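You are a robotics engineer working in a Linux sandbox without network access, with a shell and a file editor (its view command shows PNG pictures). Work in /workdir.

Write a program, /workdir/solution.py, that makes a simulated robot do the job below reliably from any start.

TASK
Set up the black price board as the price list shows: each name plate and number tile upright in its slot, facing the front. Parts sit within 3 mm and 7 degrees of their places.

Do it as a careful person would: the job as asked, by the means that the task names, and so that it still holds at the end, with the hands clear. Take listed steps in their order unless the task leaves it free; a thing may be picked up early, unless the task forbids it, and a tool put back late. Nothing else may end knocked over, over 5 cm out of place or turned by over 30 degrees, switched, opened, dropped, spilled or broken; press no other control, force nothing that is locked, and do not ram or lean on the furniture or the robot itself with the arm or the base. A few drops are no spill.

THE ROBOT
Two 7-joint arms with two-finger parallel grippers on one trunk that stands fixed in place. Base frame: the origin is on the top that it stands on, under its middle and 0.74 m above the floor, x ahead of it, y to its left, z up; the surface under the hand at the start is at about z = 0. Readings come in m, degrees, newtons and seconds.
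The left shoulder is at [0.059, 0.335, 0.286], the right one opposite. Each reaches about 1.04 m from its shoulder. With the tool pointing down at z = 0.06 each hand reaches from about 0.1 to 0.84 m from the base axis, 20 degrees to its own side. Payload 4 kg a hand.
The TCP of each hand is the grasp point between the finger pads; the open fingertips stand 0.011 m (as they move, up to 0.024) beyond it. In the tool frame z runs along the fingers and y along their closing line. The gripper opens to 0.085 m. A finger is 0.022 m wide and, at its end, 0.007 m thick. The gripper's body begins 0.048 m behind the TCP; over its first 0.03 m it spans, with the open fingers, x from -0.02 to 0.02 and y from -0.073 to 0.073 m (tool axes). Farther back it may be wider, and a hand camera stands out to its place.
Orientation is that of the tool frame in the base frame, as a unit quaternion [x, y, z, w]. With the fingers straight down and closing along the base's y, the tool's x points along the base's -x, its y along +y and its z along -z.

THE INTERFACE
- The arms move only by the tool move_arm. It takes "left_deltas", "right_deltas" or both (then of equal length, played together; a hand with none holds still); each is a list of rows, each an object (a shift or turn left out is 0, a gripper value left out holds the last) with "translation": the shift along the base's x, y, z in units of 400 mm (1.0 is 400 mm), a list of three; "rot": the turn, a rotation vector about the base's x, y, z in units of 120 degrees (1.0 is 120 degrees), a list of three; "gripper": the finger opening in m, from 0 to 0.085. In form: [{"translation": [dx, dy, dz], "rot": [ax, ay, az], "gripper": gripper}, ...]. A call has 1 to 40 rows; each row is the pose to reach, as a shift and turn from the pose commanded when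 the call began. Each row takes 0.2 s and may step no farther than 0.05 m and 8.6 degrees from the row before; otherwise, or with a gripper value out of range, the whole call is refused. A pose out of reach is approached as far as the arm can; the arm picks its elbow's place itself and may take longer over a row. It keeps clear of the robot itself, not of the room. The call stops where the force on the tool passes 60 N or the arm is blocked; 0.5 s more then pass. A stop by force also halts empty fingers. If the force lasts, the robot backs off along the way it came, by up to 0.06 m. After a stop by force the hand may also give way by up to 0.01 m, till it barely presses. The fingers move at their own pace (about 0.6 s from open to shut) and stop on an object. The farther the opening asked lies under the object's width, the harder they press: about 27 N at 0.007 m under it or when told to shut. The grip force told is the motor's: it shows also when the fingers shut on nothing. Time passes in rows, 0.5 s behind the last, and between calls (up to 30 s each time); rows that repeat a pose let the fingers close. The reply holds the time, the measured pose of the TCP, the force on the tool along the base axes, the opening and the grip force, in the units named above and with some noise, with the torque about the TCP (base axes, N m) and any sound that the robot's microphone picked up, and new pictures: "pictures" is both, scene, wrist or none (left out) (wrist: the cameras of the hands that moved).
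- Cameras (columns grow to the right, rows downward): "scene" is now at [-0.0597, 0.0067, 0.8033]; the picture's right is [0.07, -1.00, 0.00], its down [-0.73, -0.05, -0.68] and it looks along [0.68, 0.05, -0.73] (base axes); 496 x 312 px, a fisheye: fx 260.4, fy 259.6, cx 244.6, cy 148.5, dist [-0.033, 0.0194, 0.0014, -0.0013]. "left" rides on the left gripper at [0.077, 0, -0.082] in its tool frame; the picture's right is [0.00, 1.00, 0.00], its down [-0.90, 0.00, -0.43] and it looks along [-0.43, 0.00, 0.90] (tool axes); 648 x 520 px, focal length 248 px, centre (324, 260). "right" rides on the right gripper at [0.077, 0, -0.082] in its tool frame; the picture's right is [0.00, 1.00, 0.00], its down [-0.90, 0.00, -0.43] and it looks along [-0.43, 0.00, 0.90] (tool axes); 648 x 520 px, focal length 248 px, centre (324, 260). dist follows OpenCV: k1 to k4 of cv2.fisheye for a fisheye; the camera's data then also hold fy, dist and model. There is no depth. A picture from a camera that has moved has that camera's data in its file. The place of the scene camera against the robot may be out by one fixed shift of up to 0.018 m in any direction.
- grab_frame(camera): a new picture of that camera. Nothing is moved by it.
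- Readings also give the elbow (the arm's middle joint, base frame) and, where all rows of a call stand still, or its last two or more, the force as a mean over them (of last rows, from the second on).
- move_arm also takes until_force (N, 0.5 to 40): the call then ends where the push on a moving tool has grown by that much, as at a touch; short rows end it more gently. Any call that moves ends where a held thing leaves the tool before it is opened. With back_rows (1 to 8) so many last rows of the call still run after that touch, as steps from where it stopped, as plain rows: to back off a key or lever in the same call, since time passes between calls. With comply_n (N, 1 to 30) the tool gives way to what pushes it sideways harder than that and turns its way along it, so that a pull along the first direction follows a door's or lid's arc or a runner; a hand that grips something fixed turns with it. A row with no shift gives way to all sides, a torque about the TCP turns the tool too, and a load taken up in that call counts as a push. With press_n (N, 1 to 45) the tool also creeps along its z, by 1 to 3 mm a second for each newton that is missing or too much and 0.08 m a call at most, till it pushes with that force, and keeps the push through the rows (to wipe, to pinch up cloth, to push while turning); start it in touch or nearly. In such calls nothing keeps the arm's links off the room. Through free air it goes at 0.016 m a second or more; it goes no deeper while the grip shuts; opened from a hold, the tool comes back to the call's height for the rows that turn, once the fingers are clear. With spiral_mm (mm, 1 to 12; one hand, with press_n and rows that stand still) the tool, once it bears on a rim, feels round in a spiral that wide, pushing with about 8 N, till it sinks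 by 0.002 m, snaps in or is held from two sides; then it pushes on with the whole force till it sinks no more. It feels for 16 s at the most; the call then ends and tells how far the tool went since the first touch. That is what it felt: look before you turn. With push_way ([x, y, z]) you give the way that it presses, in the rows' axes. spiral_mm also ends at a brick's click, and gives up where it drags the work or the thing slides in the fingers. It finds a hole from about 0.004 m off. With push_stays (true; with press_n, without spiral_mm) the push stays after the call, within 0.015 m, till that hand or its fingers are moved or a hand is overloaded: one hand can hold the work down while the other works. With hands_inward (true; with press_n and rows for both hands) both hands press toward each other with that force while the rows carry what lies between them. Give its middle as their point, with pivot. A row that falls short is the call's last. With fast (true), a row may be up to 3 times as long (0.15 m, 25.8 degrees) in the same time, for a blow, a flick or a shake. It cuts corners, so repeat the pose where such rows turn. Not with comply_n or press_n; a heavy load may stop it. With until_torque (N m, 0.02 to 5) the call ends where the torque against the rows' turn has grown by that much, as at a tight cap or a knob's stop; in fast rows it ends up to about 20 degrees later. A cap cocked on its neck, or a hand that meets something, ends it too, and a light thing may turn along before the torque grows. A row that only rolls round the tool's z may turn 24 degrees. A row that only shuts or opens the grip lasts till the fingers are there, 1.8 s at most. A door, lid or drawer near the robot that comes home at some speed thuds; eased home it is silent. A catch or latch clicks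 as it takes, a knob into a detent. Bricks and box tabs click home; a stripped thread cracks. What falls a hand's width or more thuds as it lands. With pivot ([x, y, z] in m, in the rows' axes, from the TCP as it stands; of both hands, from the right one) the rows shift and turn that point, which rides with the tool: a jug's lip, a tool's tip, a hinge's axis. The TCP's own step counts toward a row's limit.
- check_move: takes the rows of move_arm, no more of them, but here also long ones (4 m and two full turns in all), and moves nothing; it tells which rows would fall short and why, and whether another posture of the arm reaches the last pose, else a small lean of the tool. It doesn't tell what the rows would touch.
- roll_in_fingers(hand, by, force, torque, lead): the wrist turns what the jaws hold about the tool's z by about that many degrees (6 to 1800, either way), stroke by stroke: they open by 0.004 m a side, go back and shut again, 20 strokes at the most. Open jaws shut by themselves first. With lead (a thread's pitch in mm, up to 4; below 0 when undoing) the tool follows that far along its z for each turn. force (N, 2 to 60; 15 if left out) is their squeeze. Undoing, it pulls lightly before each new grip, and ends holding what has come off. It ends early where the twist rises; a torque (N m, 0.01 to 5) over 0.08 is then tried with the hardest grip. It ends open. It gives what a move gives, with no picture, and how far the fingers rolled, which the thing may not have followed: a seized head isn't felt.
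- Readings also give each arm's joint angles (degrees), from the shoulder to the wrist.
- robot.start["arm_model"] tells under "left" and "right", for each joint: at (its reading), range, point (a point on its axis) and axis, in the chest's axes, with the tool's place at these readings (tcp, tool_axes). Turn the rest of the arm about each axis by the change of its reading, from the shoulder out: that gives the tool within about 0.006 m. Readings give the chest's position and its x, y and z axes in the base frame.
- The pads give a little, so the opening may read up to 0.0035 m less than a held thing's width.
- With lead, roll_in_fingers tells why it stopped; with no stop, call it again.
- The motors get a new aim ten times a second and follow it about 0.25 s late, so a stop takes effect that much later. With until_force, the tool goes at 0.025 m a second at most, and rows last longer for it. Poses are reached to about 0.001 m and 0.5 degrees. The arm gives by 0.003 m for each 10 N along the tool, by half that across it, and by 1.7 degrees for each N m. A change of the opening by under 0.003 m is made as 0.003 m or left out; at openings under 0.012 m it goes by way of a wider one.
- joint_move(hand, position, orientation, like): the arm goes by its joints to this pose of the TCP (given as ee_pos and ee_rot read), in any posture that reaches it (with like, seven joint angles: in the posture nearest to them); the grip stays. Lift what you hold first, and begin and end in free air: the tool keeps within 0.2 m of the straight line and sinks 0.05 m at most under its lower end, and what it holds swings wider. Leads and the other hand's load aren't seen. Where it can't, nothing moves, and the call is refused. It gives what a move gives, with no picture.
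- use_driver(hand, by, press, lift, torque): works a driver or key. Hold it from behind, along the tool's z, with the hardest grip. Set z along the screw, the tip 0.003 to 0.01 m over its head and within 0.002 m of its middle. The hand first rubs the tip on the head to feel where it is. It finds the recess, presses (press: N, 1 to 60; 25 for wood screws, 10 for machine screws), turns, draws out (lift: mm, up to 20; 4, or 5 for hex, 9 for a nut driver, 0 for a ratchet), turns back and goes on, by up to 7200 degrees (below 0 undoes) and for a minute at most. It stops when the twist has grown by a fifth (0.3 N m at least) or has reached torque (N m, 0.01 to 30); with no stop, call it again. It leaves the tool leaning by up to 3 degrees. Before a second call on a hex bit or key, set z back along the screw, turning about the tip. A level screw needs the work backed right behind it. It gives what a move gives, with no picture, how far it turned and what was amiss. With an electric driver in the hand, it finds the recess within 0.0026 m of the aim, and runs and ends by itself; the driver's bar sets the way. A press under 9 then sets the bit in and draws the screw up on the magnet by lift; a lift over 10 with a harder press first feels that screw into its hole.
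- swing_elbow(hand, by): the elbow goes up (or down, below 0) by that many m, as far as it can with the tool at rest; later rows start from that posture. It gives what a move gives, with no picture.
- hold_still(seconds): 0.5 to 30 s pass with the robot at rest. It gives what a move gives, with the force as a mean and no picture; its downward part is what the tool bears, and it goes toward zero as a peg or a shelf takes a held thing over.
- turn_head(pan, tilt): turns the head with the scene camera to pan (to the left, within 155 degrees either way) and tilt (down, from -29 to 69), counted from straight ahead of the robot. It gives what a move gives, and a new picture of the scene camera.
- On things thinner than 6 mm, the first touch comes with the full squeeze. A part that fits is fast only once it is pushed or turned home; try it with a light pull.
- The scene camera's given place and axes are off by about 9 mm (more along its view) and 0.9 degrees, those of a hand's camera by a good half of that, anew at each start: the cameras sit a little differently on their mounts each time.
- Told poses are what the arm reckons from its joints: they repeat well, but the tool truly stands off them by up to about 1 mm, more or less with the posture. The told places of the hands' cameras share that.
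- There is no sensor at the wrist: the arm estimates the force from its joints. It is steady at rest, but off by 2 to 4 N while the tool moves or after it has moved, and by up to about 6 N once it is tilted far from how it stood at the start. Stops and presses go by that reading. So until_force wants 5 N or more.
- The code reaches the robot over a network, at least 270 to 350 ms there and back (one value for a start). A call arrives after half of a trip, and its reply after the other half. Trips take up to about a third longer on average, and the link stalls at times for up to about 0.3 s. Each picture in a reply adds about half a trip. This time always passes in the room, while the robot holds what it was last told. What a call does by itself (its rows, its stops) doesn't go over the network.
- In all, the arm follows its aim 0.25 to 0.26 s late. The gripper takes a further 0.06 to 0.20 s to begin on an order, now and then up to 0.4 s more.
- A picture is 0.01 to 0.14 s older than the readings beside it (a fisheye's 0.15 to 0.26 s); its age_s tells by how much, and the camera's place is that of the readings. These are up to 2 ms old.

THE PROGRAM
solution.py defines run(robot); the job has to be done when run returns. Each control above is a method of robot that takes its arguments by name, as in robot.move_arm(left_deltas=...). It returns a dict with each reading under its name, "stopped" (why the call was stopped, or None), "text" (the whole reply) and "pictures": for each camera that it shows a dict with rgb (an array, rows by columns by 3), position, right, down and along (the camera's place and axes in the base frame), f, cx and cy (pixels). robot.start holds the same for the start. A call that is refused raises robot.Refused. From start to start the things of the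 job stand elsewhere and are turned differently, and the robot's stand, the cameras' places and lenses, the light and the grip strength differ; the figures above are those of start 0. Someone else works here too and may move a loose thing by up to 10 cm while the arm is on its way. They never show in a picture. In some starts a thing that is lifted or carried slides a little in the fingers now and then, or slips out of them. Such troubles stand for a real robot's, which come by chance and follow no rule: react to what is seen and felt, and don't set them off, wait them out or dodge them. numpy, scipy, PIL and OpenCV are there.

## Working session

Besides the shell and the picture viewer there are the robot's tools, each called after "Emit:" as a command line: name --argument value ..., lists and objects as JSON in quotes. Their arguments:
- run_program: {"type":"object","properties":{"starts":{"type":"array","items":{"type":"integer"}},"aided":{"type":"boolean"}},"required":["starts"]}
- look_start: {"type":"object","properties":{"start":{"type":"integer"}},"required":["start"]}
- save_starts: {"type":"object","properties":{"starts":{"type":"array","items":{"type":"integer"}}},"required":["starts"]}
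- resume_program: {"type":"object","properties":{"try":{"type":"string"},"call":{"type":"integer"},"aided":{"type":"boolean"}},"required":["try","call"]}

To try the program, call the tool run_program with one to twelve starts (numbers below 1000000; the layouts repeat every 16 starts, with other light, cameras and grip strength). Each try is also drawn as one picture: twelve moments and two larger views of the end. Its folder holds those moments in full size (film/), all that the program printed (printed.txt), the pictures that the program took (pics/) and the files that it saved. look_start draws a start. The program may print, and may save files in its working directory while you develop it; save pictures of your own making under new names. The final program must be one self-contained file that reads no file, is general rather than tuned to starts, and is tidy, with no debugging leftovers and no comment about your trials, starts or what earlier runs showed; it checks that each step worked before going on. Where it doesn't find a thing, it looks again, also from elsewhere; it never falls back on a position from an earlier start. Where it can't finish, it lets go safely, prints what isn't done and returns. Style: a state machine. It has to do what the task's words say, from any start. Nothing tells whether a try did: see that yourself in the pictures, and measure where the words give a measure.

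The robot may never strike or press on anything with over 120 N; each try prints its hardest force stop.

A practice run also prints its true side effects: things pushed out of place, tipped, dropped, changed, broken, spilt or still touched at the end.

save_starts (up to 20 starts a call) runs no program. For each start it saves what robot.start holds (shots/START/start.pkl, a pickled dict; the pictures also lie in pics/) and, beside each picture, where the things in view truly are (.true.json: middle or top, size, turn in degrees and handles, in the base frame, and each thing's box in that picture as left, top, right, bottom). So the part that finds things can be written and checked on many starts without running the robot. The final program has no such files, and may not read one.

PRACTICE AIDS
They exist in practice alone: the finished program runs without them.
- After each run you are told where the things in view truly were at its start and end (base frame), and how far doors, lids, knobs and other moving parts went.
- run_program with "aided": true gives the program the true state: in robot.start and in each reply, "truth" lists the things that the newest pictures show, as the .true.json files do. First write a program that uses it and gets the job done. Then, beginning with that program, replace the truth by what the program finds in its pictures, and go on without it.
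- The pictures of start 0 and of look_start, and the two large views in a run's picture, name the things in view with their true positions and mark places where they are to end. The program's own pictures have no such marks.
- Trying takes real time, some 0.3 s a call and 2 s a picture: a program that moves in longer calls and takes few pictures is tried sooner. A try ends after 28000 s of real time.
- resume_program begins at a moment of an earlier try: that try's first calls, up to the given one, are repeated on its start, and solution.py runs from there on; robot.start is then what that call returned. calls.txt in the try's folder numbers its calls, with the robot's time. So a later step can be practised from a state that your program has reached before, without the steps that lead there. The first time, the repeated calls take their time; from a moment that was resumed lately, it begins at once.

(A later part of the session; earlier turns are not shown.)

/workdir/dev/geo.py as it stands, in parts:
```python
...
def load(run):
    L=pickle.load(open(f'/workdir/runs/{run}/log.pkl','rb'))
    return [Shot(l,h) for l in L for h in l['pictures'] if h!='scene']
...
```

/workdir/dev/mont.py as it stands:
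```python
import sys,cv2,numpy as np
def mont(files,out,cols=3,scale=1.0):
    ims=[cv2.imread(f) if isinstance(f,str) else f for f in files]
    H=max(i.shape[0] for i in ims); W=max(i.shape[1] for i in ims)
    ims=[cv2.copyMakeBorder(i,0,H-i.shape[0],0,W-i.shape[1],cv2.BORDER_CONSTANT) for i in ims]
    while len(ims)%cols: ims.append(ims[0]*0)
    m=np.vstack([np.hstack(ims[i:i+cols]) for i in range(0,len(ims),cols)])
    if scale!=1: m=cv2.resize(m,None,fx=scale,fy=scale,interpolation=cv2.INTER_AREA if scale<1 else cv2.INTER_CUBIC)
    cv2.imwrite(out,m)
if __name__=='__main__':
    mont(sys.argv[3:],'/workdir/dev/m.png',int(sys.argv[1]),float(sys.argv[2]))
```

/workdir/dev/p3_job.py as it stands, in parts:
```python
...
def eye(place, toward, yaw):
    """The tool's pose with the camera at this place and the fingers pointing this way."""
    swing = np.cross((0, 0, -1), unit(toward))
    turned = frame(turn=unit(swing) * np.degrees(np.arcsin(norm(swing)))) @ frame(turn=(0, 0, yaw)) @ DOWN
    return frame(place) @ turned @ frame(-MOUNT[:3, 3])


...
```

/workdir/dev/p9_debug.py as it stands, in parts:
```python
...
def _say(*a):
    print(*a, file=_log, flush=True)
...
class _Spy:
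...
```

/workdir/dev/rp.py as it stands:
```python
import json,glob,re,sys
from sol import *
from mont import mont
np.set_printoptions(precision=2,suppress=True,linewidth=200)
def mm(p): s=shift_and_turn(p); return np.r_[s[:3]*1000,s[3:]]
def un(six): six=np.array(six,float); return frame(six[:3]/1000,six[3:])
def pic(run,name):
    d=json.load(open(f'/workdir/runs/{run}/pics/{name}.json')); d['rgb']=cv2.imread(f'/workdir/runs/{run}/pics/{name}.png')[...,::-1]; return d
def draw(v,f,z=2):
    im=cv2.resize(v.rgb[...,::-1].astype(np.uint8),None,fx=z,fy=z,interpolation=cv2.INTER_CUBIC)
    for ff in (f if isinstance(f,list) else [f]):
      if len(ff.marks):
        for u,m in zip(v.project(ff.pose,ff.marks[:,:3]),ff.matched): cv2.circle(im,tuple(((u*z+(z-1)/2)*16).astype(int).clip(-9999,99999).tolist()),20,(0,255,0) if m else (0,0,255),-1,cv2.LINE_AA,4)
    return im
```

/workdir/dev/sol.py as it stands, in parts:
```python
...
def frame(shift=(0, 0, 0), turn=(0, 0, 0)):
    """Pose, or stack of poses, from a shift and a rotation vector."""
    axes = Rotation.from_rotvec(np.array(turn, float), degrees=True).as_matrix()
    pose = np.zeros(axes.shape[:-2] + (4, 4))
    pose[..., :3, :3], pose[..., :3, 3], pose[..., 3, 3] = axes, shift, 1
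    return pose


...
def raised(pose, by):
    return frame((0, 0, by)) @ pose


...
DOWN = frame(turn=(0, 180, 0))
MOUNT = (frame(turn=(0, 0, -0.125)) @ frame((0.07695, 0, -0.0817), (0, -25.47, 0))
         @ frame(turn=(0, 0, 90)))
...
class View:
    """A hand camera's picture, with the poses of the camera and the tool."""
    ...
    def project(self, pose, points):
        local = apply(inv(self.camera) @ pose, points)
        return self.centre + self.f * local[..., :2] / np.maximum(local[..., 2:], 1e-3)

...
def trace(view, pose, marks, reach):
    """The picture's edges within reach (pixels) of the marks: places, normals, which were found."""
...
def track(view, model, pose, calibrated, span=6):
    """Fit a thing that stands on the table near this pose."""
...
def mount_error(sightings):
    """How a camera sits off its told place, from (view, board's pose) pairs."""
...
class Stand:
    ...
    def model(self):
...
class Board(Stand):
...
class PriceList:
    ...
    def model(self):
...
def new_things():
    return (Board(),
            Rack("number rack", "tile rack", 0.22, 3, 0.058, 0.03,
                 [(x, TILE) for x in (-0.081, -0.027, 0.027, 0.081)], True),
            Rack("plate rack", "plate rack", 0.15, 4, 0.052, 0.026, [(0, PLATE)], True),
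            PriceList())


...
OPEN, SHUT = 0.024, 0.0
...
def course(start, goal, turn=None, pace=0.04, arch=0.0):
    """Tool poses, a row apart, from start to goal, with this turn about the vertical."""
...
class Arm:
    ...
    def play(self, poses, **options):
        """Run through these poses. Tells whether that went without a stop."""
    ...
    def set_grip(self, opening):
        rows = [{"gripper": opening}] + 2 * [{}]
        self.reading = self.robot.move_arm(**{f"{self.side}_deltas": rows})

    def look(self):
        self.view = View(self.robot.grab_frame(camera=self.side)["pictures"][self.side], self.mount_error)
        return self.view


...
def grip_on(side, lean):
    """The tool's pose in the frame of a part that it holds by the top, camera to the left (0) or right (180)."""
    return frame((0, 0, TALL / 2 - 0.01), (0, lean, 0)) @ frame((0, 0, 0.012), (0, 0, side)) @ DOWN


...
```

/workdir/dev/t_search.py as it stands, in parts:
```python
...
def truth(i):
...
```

View /workdir/dev/m.png

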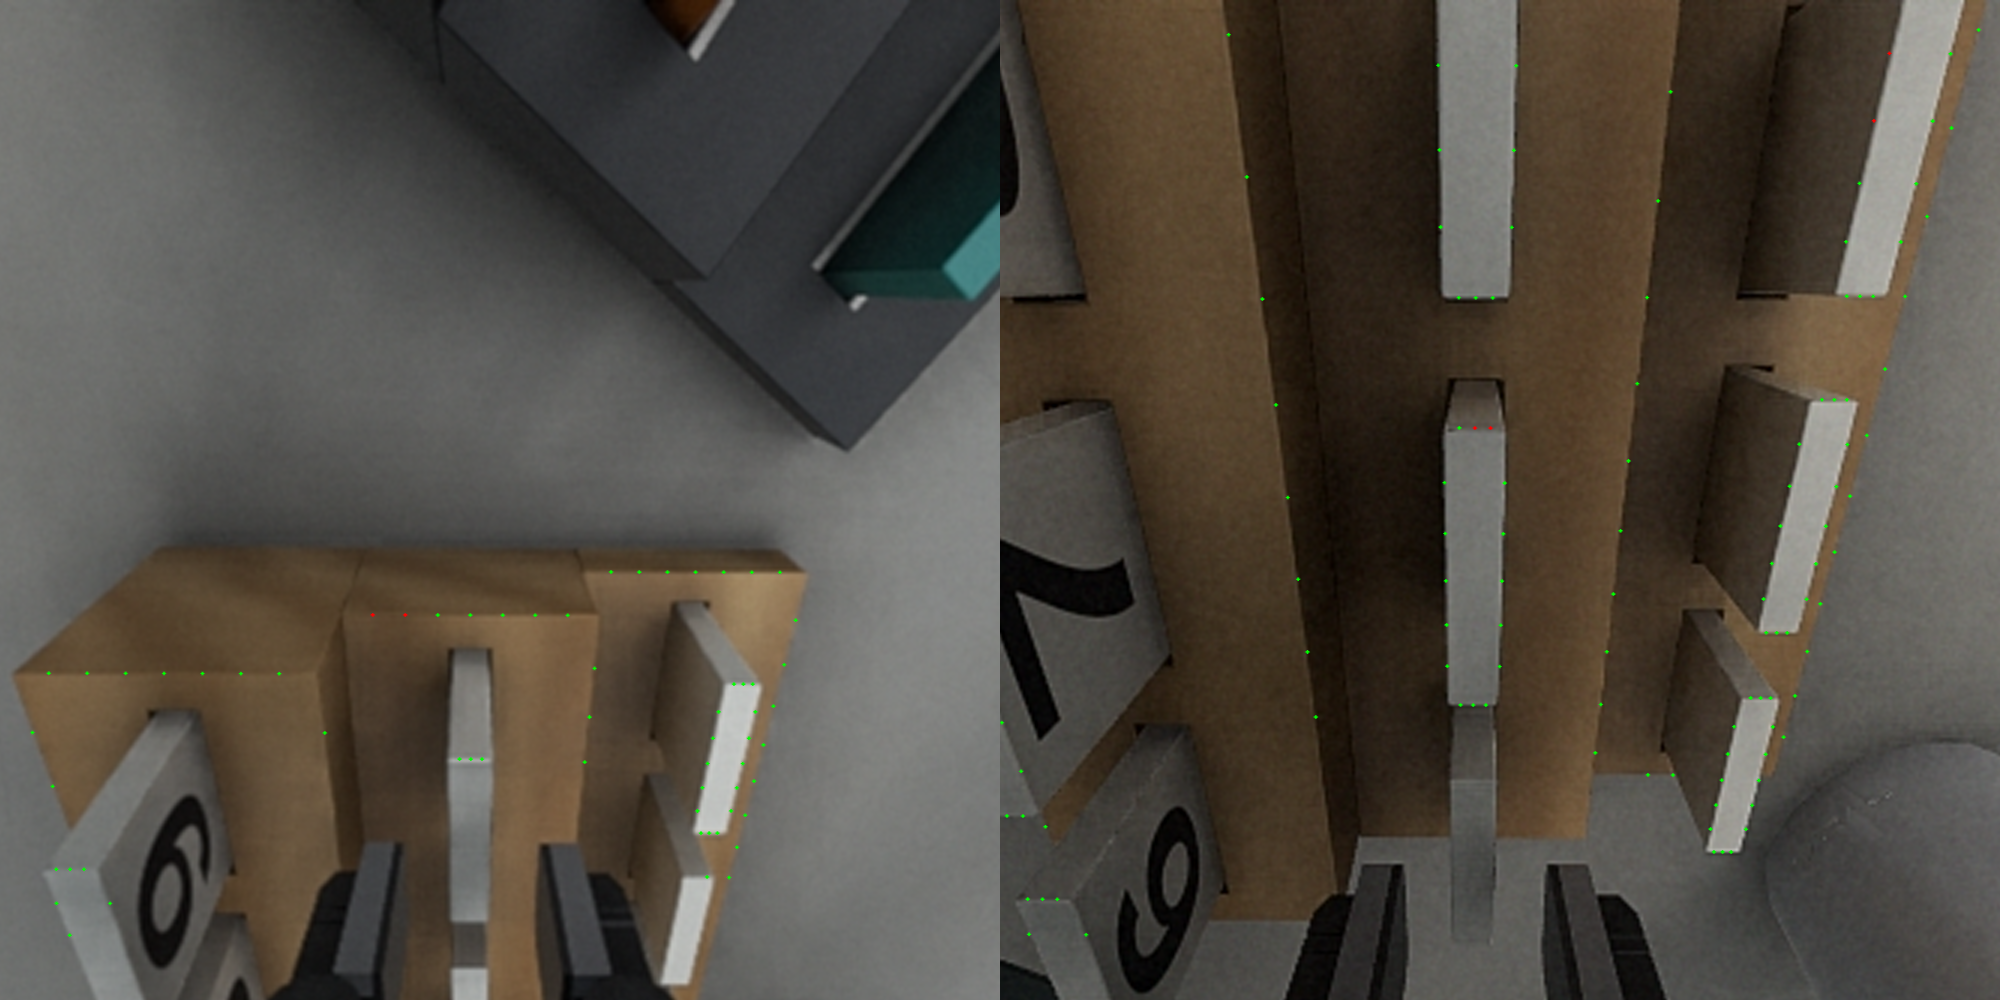

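```bash
cd /workdir/dev && sed -n 186,194p ../runs/006_start0/calls.txt; cat > x1.py <<'E'

def run(robot):
    r=_Spy(robot); arm=Arm.__new__(Arm); arm.robot,arm.side,arm.reading,arm.sign=r,'right',robot.start,-1
    arm.mount_error=frame(np.array([-0.15,0.6,-1.31])/1000,[-0.22,-0.17,-0.05]); g=grip_on(180,8)
    def rep(tag):
        v=arm.look(); guess=v.tool@inv(g); out=[]
        for c in((.02,0,-.03),(.02,0,.03),(-.02,0,.03)):
            m=np.array([(c[0],y,c[2],0,1,0,0) for y in(-.002,0,.002)]); pl,no,fo=trace(v,guess,m,4); out.append((pl-v.project(guess,m[:,:3]))[:,1].mean())
        t=r.truth.get('number three tile'); print(tag,'B,A,F px',np.array(out),'truth-guess',t and (inv(guess)@[*t['centre'],1])[:3]*1000,t and t['tilt'],arm.width)
    rep('open'); arm.set_grip(SHUT); rep('shut')
    for k in range(3):
        arm.play(course(arm.pose,raised(arm.pose,.006),pace=.005)); rep('lift')
    for k in range(3):
        arm.play(course(arm.pose,raised(arm.pose,.0363),pace=.02)); rep('rise')
    for k in range(3):
        arm.play(course(arm.pose,frame((.0103,-.1504,0))@arm.pose)); rep('move')
E
cat sol.py p9_debug.py x1.py > ../solution.py
```

```text
186 317.1 s move_arm
187 317.4 s grab_frame
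188 319.8 s move_arm
189 320.8 s move_arm
190 321.9 s move_arm
191 322.9 s move_arm
192 324.0 s move_arm
193 325.6 s move_arm
194 327.2 s move_arm
```

Emit:
resume_program --try "006_start0" --call 192 --aided true

```text
start 0: the program ran to its end; ended at 344 s after 21 calls; force stops 0; side effects: price digit4 is still touched; picture: runs/007_start0/film.png
truly, at the start (base frame, m): price board middle [0.347, -0.071, 0.062], turned -93.0 degrees; number zero tile middle [0.179, 0.314, 0.04], turned -58.0 degrees; number two tile middle [0.265, 0.177, 0.04], turned -58.0 degrees; number three tile middle [0.228, 0.345, 0.07], turned -58.0 degrees; number four tile middle [0.256, 0.299, 0.07], turned -58.0 degrees; number five tile middle [0.285, 0.253, 0.07], turned -58.0 degrees; number five tile middle [0.314, 0.208, 0.07], turned -58.0 degrees; number seven tile middle [0.306, 0.33, 0.1], turned -58.0 degrees; number eight tile middle [0.334, 0.284, 0.1], turned -58.0 degrees; number nine tile middle [0.363, 0.238, 0.1], turned -58.0 degrees; feta name plate middle [0.421, -0.387, 0.092], turned -90.0 degrees; gouda name plate middle [0.473, -0.387, 0.118], turned -90.0 degrees; brie name plate middle [0.317, -0.386, 0.04], turned -90.0 degrees; number six tile middle [0.277, 0.376, 0.1], turned -58.0 degrees; number rack middle [0.271, 0.276, 0.042], turned -58.0 degrees; number one tile middle [0.236, 0.222, 0.04], turned -58.0 degrees
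truly, at the end (base frame, m): price board middle [0.347, -0.071, 0.062], turned -93.0 degrees; number zero tile middle [0.179, 0.314, 0.04], turned -58.0 degrees; number two tile middle [0.265, 0.177, 0.04], turned -58.0 degrees; number three tile middle [0.257, -0.107, 0.197], turned -58.0 degrees; number four tile middle [0.256, 0.299, 0.07], turned -58.0 degrees; number five tile middle [0.285, 0.253, 0.07], turned -58.0 degrees; number five tile middle [0.288, -0.086, 0.04], turned -93.0 degrees; number seven tile middle [0.306, 0.33, 0.1], turned -58.0 degrees; number eight tile middle [0.334, 0.284, 0.1], turned -58.0 degrees; number nine tile middle [0.363, 0.238, 0.1], turned -58.0 degrees; feta name plate middle [0.294, 0.03, 0.04], turned -93.0 degrees; gouda name plate middle [0.352, 0.027, 0.07], turned -93.0 degrees; brie name plate middle [0.409, 0.024, 0.1], turned -93.0 degrees; swiss name plate middle [0.369, -0.387, 0.066], turned -90.0 degrees; price list middle [0.597, -0.049, 0.133], turned -91.0 degrees; plate rack middle [0.395, -0.387, 0.051], turned -90.0 degrees
open B,A,F px [ 6.55 -0.38 -1.89] truth-guess [-0.4   2.84 -1.79] 0 0.0242
shut B,A,F px [ 6.55 -0.61 -1.58] truth-guess [-0.1   1.39 -1.79] 0 0.0082
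lift B,A,F px [ 6.55 -0.84 -1.61] truth-guess [ 0.16  1.47 -1.63] 0 0.0082
lift B,A,F px [ 6.55 -0.87 -1.61] truth-guess [-0.17  1.3  -1.72] 0 0.0082
lift B,A,F px [ 4.02 -0.93 -1.56] truth-guess [ 0.2   1.42 -1.58] 0 0.0082
rise B,A,F px [ 2.15 -0.99  0.39] truth-guess [-0.18  1.2  -1.49] 0 0.0082
rise B,A,F px [ 1.98 -1.03 -1.53] truth-guess [-0.07  1.39 -1.79] 0 0.0082
rise B,A,F px [ 2.17 -1.03 -1.43] truth-guess [-0.    1.68 -1.25] 0 0.0082
move B,A,F px [ 2.24 -0.93 -1.41] truth-guess [-0.03  0.99 -0.94] 0 0.0082
move B,A,F px [ 6.55 -0.98 -1.43] truth-guess [-0.15  1.41 -1.02] 0 0.0082
move B,A,F px [ 2.21 -1.09  6.55] truth-guess [-0.8   1.35 -1.  ] 0 0.0082
```

```bash
cd /workdir/dev && cut -c1-150 ../runs/007_start0/debug.txt | head -12; ls ../runs/007_start0/pics | tail -22 | tr '\n' ' '; cat > t4.py <<'E'
from rp import *
fs=sorted(glob.glob('/workdir/runs/007_start0/pics/*_right.png'))[-11:]
E=un([-0.15,0.6,-1.31,-0.22,-0.17,-0.05]); ims=[]
for f in fs:
    v=View(pic('007_start0',f.split('/')[-1][:-4]),E); print(mm(v.tool@DOWN), mm(v.tool@inv(grip_on(180,8))))
    ims.append(cv2.resize(v.rgb[215:375,300:350,::-1].astype(np.uint8),None,fx=7,fy=7,interpolation=cv2.INTER_NEAREST))
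mont([ims[i] for i in(0,1,4,6,8)],'m.png',5,1)
E
python3 t4.py
```

```text
  #1 pic right
  #2 t=326.1 move right 3 [0.2278, 0.3426, 0.1028] w 0.0082 F [0.0, -0.9, 0.0] j [  63   63  -31   46   24   71 -142]  
  #3 pic right
  #4 t=327.9 move right 2 [0.2278, 0.3426, 0.1088] w 0.0082 F [0.9, -0.5, -1.9] j [  63   63  -31   45   23   71 -142]  
  #5 pic right
  #6 t=329.6 move right 2 [0.2279, 0.3423, 0.1145] w 0.0082 F [2.2, -1.9, 0.3] j [  64   62  -31   45   23   72 -142]  
  #7 pic right
  #8 t=331.4 move right 2 [0.2277, 0.3428, 0.1211] w 0.0082 F [1.5, -0.5, 0.7] j [  63   62  -33   44   24   73 -142]  
  #9 pic right
  #10 t=333.3 move right 2 [0.2278, 0.3426, 0.1569] w 0.0082 F [0.0, -1.5, 0.0] j [  64   61  -33   40   23   78 -141]  
  #11 pic right
  #12 t=335.1 move right 2 [0.2272, 0.3425, 0.1927] w 0.0082 F [1.3, -0.4, 0.7] j [  65   60  -32   36   23   83 -140]  
229_right.json 229_right.png 231_right.json 231_right.png 233_right.json 233_right.png 236_right.json 236_right.png 238_right.json 238_right.png 240_right.json 240_right.png 242_right.json 242_right.png 244_right.json 244_right.png 246_right.json 246_right.png 248_right.json 248_right.png 250_right.json 250_right.png [226.73 341.88 103.69   8.43  -4.39 122.21] [225.82 343.14  71.8   -0.26  -0.1  -57.55]
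[226.78 341.91 103.69   8.4   -4.42 122.21] [225.88 343.18  71.8   -0.23  -0.12 -57.56]
[226.59 342.08 109.52   8.44  -4.41 122.24] [225.67 343.35  77.63  -0.24  -0.09 -57.52]
[226.91 341.9  115.62   8.44  -4.41 122.23] [226.   343.17  83.73  -0.24  -0.09 -57.54]
[226.61 342.16 121.48   8.42  -4.38 122.23] [225.7  343.41  89.59  -0.27  -0.11 -57.54]
[227.   341.96 157.38   8.43  -4.37 122.22] [226.08 343.21 125.49  -0.28  -0.1  -57.54]
[226.79 341.94 193.68   8.43  -4.37 122.24] [225.87 343.2  161.79  -0.28  -0.1  -57.52]
[226.51 341.82 230.15   8.46  -4.41 122.21] [225.58 343.1  198.26  -0.24  -0.07 -57.56]
[237.1  191.21 229.84   8.4   -4.34 122.24] [236.18 192.45 197.95  -0.3   -0.12 -57.52]
[246.8   40.89 229.91   8.38  -4.34 122.25] [245.89  42.12 198.02  -0.3   -0.14 -57.51]
[ 257.21 -109.62  229.9     8.38   -4.32  122.24] [ 256.29 -108.4   198.01   -0.32   -0.14  -57.53]
```

View /workdir/dev/m.png

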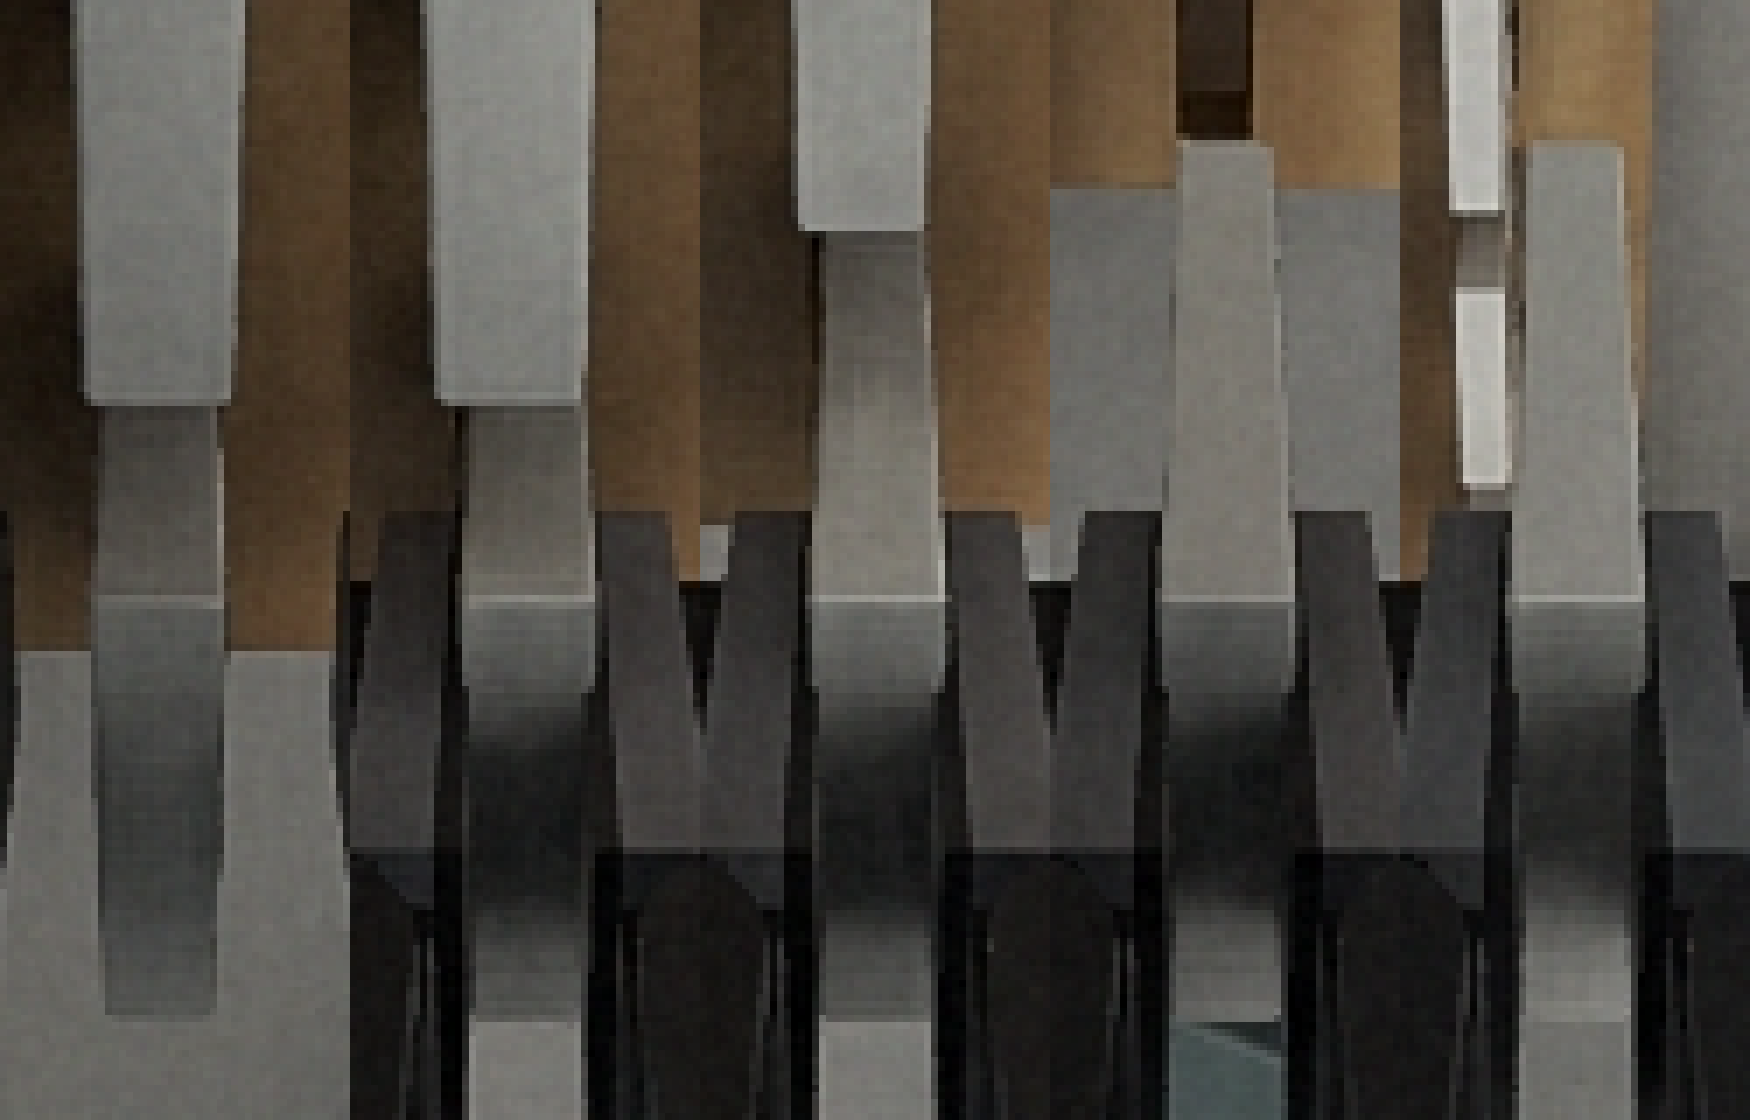

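```bash
cd /workdir/dev && cat > t5.py <<'E'
from rp import *
import pickle
for run in('004_start0','005_start10'):
  L=pickle.load(open(f'/workdir/runs/{run}/log.pkl','rb'))
  for l in L[::3]:
    for h,p in l['pictures'].items():
        ee=frame(l[h+'_ee_pos'],Rotation.from_quat(l[h+'_ee_rot']).as_rotvec(degrees=True)); v=View(p,np.eye(4))
        print(run,h,mm(ee@DOWN)[3:],mm(inv(ee)@v.tool),(v.tool-ee)[:3,3]*1000,l[h+'_width'])
E
python3 t5.py; cat ../runs/007_start0/pics/229_right.json
```

```text
004_start0 left [0.11 0.34 0.23] [ 0.05 -0.41  0.67  0.09  0.01  0.09] [-0.05 -0.41 -0.67] 0.0238
004_start0 left [-0.12  0.12 45.13] [ 0.23 -0.24  0.46 -0.04  0.12 -0.  ] [ 0.01 -0.34 -0.46] 0.0238
004_start0 left [-15.62  15.87  85.97] [ 0.21  0.01  1.09 -0.19 -0.   -0.03] [-0.04 -0.57 -0.95] 0.0238
004_start0 left [ -0.18   0.18 179.77] [-0.17  1.05  0.38 -0.03 -0.13 -0.06] [-0.17 -1.05 -0.38] 0.0238
004_start0 left [ -0.13   0.13 -93.24] [-0.59  0.23  0.52  0.19 -0.06 -0.07] [ 0.2  -0.6  -0.52] 0.0238
004_start0 left [  8.8   15.64 121.06] [ 0.65  0.37  0.49 -0.16  0.   -0.09] [-0.07 -0.81 -0.38] 0.0238
004_start0 left [  4.08 -14.56  31.68] [ 0.3  -0.33  0.78 -0.08  0.12 -0.03] [ 0.1  -0.32 -0.83] 0.0238
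004_start0 right [ 0.34  0.11 -0.11] [ 0.98 -0.54 -0.39  0.09  0.05 -0.06] [-0.98 -0.54  0.39] 0.0242
004_start0 right [  0.12  -0.24 -45.03] [ 0.28 -0.81 -0.82  0.05  0.08  0.01] [-0.77 -0.37  0.82] 0.0242
004_start0 right [ -0.18   0.18 179.77] [-1.09  1.04 -0.94 -0.02 -0.14  0.01] [-1.09 -1.04  0.94] 0.0242
004_start0 right [ -0.18   0.36 179.66] [-1.05  0.78 -0.8   0.02 -0.12 -0.05] [-1.06 -0.77  0.8 ] 0.0242
004_start0 right [ -0.13  -0.   -93.24] [-0.86 -0.87 -0.59  0.15  0.02  0.07] [-0.91 -0.81  0.59] 0.0242
004_start0 right [  0.12  -0.24 -45.03] [ 0.14 -1.1  -0.49  0.07  0.03  0.05] [-0.88 -0.68  0.48] 0.0242
004_start0 right [ -0.12 -35.02   0.  ] [ 0.29 -0.37 -0.87 -0.11  0.11 -0.02] [-0.74 -0.36  0.55] 0.0242
005_start10 right [ 0.11 -0.   -9.76] [ 0.26  1.13 -0.87 -0.06 -0.06  0.23] [-0.07  1.16  0.87] 0.0241
005_start10 left [ 0.13  0.13 96.65] [-0.36  0.69  0.74  0.09 -0.11  0.05] [-0.72  0.28 -0.74] 0.0234
005_start10 left [ 0.25  0.   85.87] [-0.47  0.96  0.55 -0.05 -0.03  0.14] [-0.92  0.54 -0.55] 0.008
005_start10 left [-0.13  0.   86.03] [-0.31  0.84  0.49  0.05 -0.16  0.17] [-0.82  0.37 -0.49] 0.0241
005_start10 right [ -0.    -0.   -90.97] [ 1.42 -0.34 -0.64 -0.03  0.04  0.16] [-0.31  1.42  0.64] 0.008
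005_start10 right [  0.13  -0.26 -93.89] [ 1.3  -0.1  -0.61  0.02  0.07  0.22] [-0.01  1.31  0.6 ] 0.008
{"position": [0.2739, 0.2684, 0.1742], "right": [-0.8427, -0.5383, 0.0027], "down": [-0.4489, 0.7054, 0.5485], "along": [-0.2972, 0.461, -0.8362], "f": 248.0, "cx": 324.0, "cy": 260.0, "age_s": 0.051}
```

```bash
cd /workdir/dev && cat > t6.py <<'E'
from rp import *
import pickle
from t_search import truth
def ee(l,h): return frame(l[h+'_ee_pos'],Rotation.from_quat(l[h+'_ee_rot']).as_rotvec(degrees=True))
for i in range(16):
    s=pickle.load(open(f'/workdir/shots/{i}/start.pkl','rb'))
    print(i,*[mm(inv(ee(s,h))@View(s['pictures'][h],np.eye(4)).tool) for h in('left','right')],[ (s['pictures'][h]['f'],s['pictures'][h]['cx'],s['pictures'][h]['rgb'].shape[1]) for h in('left','right')])
L=pickle.load(open('/workdir/runs/004_start0/log.pkl','rb')); T=truth(0)
P=[(h,l['pictures'][h],l) for l in L for h in l['pictures']]
board=Board()
for h,idx in(('left',range(1,14)),('right',range(30,39))):
  for mode in('told','ee'):
    S=[]
    for i in idx:
        v=View(P[i][1],np.eye(4))
        if mode=='ee': v.tool=ee(P[i][2],h); v.told=v.camera=v.tool@MOUNT
        f=track(v,board.model(),T['price board'],False); S.append((v,f.pose))
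    E=mount_error(S); r=np.array([mm(inv(T['price board'])@v.told@E@inv(v.camera)@p) for v,p in S]); print(h,mode,mm(E),'mean',r.mean(0),'sd',r.std(0))
E
python3 t6.py
```

```text
0 [-0.21 -0.4   0.74  0.08  0.14  0.05] [ 0.92 -0.56 -0.64 -0.    0.16  0.07] [(248.0, 324.0, 648), (248.0, 324.0, 648)]
1 [ 0.15  0.37  0.61 -0.01  0.05  0.04] [-0.76  0.74 -0.51 -0.06 -0.01  0.08] [(248.0, 324.0, 648), (248.0, 324.0, 648)]
2 [ 0.34  0.27  0.7  -0.05 -0.    0.17] [-0.04  1.07 -0.69 -0.02  0.01  0.1 ] [(248.0, 324.0, 648), (248.0, 324.0, 648)]
3 [-0.84  0.33  0.42 -0.02 -0.06  0.08] [-0.53 -0.7  -0.68 -0.03 -0.06 -0.02] [(248.0, 324.0, 648), (248.0, 324.0, 648)]
4 [ 0.41 -0.31  0.75  0.13  0.04  0.15] [ 0.5   0.58 -0.55  0.13  0.03  0.19] [(248.0, 324.0, 648), (248.0, 324.0, 648)]
5 [0.61 0.25 0.95 0.01 0.04 0.1 ] [-0.2   1.   -0.85  0.05 -0.03  0.14] [(248.0, 324.0, 648), (248.0, 324.0, 648)]
6 [-0.29  0.5   0.55 -0.09 -0.    0.15] [-0.75 -0.15 -0.59 -0.03  0.05  0.11] [(248.0, 324.0, 648), (248.0, 324.0, 648)]
7 [ 0.47  0.07  0.33  0.   -0.05  0.19] [ 0.06  0.81 -0.78 -0.02 -0.13  0.1 ] [(248.0, 324.0, 648), (248.0, 324.0, 648)]
8 [-0.43  0.52  0.62 -0.12  0.02  0.09] [-0.28 -0.41 -0.62 -0.05  0.02  0.11] [(248.0, 324.0, 648), (248.0, 324.0, 648)]
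9 [ 0.31  0.36  0.46  0.06 -0.03  0.09] [-0.37  0.35 -0.42  0.1  -0.02  0.11] [(248.0, 324.0, 648), (248.0, 324.0, 648)]
10 [ 0.71  0.39  0.86 -0.11 -0.03  0.21] [-0.12  1.38 -0.57 -0.14 -0.05  0.16] [(248.0, 324.0, 648), (248.0, 324.0, 648)]
11 [-0.03  0.48  0.82 -0.02  0.01  0.11] [-1.03  0.4  -1.07 -0.    0.06  0.13] [(248.0, 324.0, 648), (248.0, 324.0, 648)]
12 [-0.54  0.66  0.41 -0.02  0.01  0.03] [-0.89 -0.44 -0.94  0.07 -0.03  0.08] [(248.0, 324.0, 648), (248.0, 324.0, 648)]
13 [-0.6  -0.21  0.66  0.11  0.01  0.1 ] [-0.29 -0.71 -0.54  0.07 -0.03  0.06] [(248.0, 324.0, 648), (248.0, 324.0, 648)]
14 [-0.29 -1.14  0.48  0.08 -0.05  0.18] [ 0.77 -1.35 -1.08  0.09  0.01  0.23] [(248.0, 324.0, 648), (248.0, 324.0, 648)]
15 [-0.31  0.15  0.74 -0.01 -0.04  0.16] [-0.84 -0.35 -0.77 -0.04 -0.09  0.13] [(248.0, 324.0, 648), (248.0, 324.0, 648)]
left told [-0.75  3.23 -9.74 -0.68  0.24 -0.21] mean [ 0.47 -0.46 -0.18 -0.18 -0.02  0.03] sd [0.13 0.15 0.16 0.08 0.05 0.01]
left ee [-0.54  3.08 -9.5  -0.7   0.25 -0.22] mean [-0.18 -0.07  0.2  -0.06 -0.    0.02] sd [0.13 0.27 0.13 0.11 0.03 0.05]
right told [-0.52  0.57 -1.57 -0.25 -0.12 -0.01] mean [ 0.23 -1.55  0.37 -0.18  0.02  0.13] sd [0.21 0.17 0.11 0.08 0.03 0.01]
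right ee [-0.23  1.07 -2.03 -0.22 -0.2   0.12] mean [-0.48 -0.39  0.28 -0.09  0.03 -0.02] sd [0.23 0.28 0.15 0.09 0.06 0.05]
```

```bash
cd /workdir/dev
cat > x1.py <<'E'

def run(robot):
    r=robot
    def show(o): print(o['time_s'],o['right_ee_pos'],o['right_contact_force'],o['right_width'],'|',[l for l in o['text'].split('\n') if not l.startswith(('left','right','time','chest','head'))])
    o=r.move_arm(right_deltas=[{},{},{}],press_n=10,spiral_mm=3,push_way=[0,0,-1]); show(o)
    o=r.move_arm(right_deltas=[{'translation':[0,0,k*.005/.4]} for k in range(1,17)]); show(o)
    P=lambda o:np.r_[np.array(o['right_ee_pos'])*1000,Rotation.from_quat(o['right_ee_rot']).as_quat()]
    for size,kw,rot in((.0005,{},0),(.005,{},0),(.02,{},0),(.02,{'until_force':8},0),(.005,{},.1),(.005,{},.01)):
        out=[]; c=0; R0=Rotation.from_quat(o['right_ee_rot'])
        for k in range(10):
            d=size*(1 if k%4<2 else -1); c+=d; n=int(np.ceil(size/.005))
            o=r.move_arm(right_deltas=[{'translation':[0,0,d*(j+1)/n/.4],'rot':[0,0,rot*(-1)**k/120]} for j in range(n)],**kw)
            out.append(np.r_[np.array(o['right_ee_pos'])*1000-(0,0,c*1000),(Rotation.from_quat(o['right_ee_rot'])*R0.inv()).as_rotvec(degrees=True)])
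        out=np.array(out); print(size,kw,rot,'mean',out.mean(0),'sd',out.std(0,ddof=1)); _say(out-out.mean(0))
E
cat sol.py p9_debug.py x1.py > ../solution.py
```

```text
(no output)
```

Emit:
resume_program --try "006_start0" --call 207 --aided true

```text
start 0: the program ran to its end; ended at 434 s after 62 calls; force stops 0; side effects: price digit4 is still touched; picture: runs/008_start0/film.png
truly, at the start (base frame, m): price board middle [0.347, -0.071, 0.062], turned -93.0 degrees; number zero tile middle [0.179, 0.314, 0.04], turned -58.0 degrees; number two tile middle [0.265, 0.177, 0.04], turned -58.0 degrees; number three tile middle [0.228, 0.345, 0.07], turned -58.0 degrees; number four tile middle [0.256, 0.299, 0.07], turned -58.0 degrees; number five tile middle [0.285, 0.253, 0.07], turned -58.0 degrees; number five tile middle [0.314, 0.208, 0.07], turned -58.0 degrees; number seven tile middle [0.306, 0.33, 0.1], turned -58.0 degrees; number eight tile middle [0.334, 0.284, 0.1], turned -58.0 degrees; number nine tile middle [0.363, 0.238, 0.1], turned -58.0 degrees; feta name plate middle [0.421, -0.387, 0.092], turned -90.0 degrees; gouda name plate middle [0.473, -0.387, 0.118], turned -90.0 degrees; brie name plate middle [0.317, -0.386, 0.04], turned -90.0 degrees; number six tile middle [0.277, 0.376, 0.1], turned -58.0 degrees; number rack middle [0.271, 0.276, 0.042], turned -58.0 degrees; number one tile middle [0.236, 0.222, 0.04], turned -58.0 degrees
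truly, at the end (base frame, m): price board middle [0.347, -0.071, 0.062], turned -93.0 degrees; number zero tile middle [0.179, 0.314, 0.04], turned -58.0 degrees; number two tile middle [0.265, 0.177, 0.04], turned -58.0 degrees; number three tile middle [0.285, -0.146, 0.231], turned -93.0 degrees; number four tile middle [0.256, 0.299, 0.07], turned -58.0 degrees; number five tile middle [0.285, 0.253, 0.07], turned -58.0 degrees; number five tile middle [0.288, -0.086, 0.04], turned -93.0 degrees; number seven tile middle [0.306, 0.33, 0.1], turned -58.0 degrees; number eight tile middle [0.334, 0.284, 0.1], turned -58.0 degrees; number nine tile middle [0.363, 0.238, 0.1], turned -58.0 degrees; feta name plate middle [0.294, 0.03, 0.04], turned -93.0 degrees; gouda name plate middle [0.352, 0.027, 0.07], turned -93.0 degrees; brie name plate middle [0.409, 0.024, 0.1], turned -93.0 degrees; swiss name plate middle [0.369, -0.387, 0.066], turned -90.0 degrees; plate rack middle [0.395, -0.387, 0.051], turned -90.0 degrees; price list middle [0.597, -0.049, 0.133], turned -91.0 degrees
355.2 [0.2834, -0.1477, 0.0723] [0.3, -0.1, 1.1] 0.0082 | ['the right tool went since the first touch: [-0.0005, 0.002, -0.0139]', 'stopped in row 3 (right hand): it sank and bears again, or is held from two sides; the commanded pose is now the measured one']
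359.3 [0.2838, -0.1481, 0.1527] [0.7, -0.9, -0.1] 0.0082 | []
0.0005 {} 0 mean [ 283.68 -148.15  152.22    0.      0.      0.  ] sd [0.1  0.05 0.35 0.   0.   0.  ]
0.005 {} 0 mean [ 283.58 -147.62  153.37   -0.     -0.      0.06] sd [0.26 0.19 0.27 0.   0.01 0.08]
0.02 {} 0 mean [ 283.55 -147.67  163.15    0.      0.     -0.05] sd [0.33 0.26 0.26 0.   0.01 0.08]
0.02 {'until_force': 8} 0 mean [ 283.51 -147.87  203.15    0.      0.01   -0.1 ] sd [0.25 0.25 0.29 0.   0.01 0.08]
0.005 {} 0.1 mean [ 283.53 -147.79  242.81   -0.     -0.      0.03] sd [0.39 0.23 0.37 0.   0.   0.07]
0.005 {} 0.01 mean [ 283.94 -147.99  252.99   -0.     -0.      0.06] sd [0.21 0.14 0.23 0.   0.01 0.08]
```

```bash
cd /workdir/dev && cat > t1.py <<'E'
from rp import *
E={'left':un([-0.57,3.12,-9.69,-0.68,0.23,-0.2]),'right':un([-0.15,0.6,-1.31,-0.22,-0.17,-0.05])}
board,nr,pr,lst=new_things(); pr.slots[2].filled=pr.slots[3].filled=False
v=View(pic('006_start0','143_right'),E['right']); f=track(v,pr.model(),frame((.394,-.3875,0),(0,0,-90.1)),True); print(f.quality)
ims=[draw(v,f)]
board.slots[0].filled=board.slots[4].filled=True
v=View(pic('006_start0','168_right'),E['right']); f=track(v,board.model(),frame((.346,-.071,0),(0,0,-92.9)),True); print(f.quality)
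ims+=[draw(v,f)]
mont(ims,'m.png',2,.75)
E
python3 t1.py
```

```text
0.8723404255319149
0.7407407407407407
```

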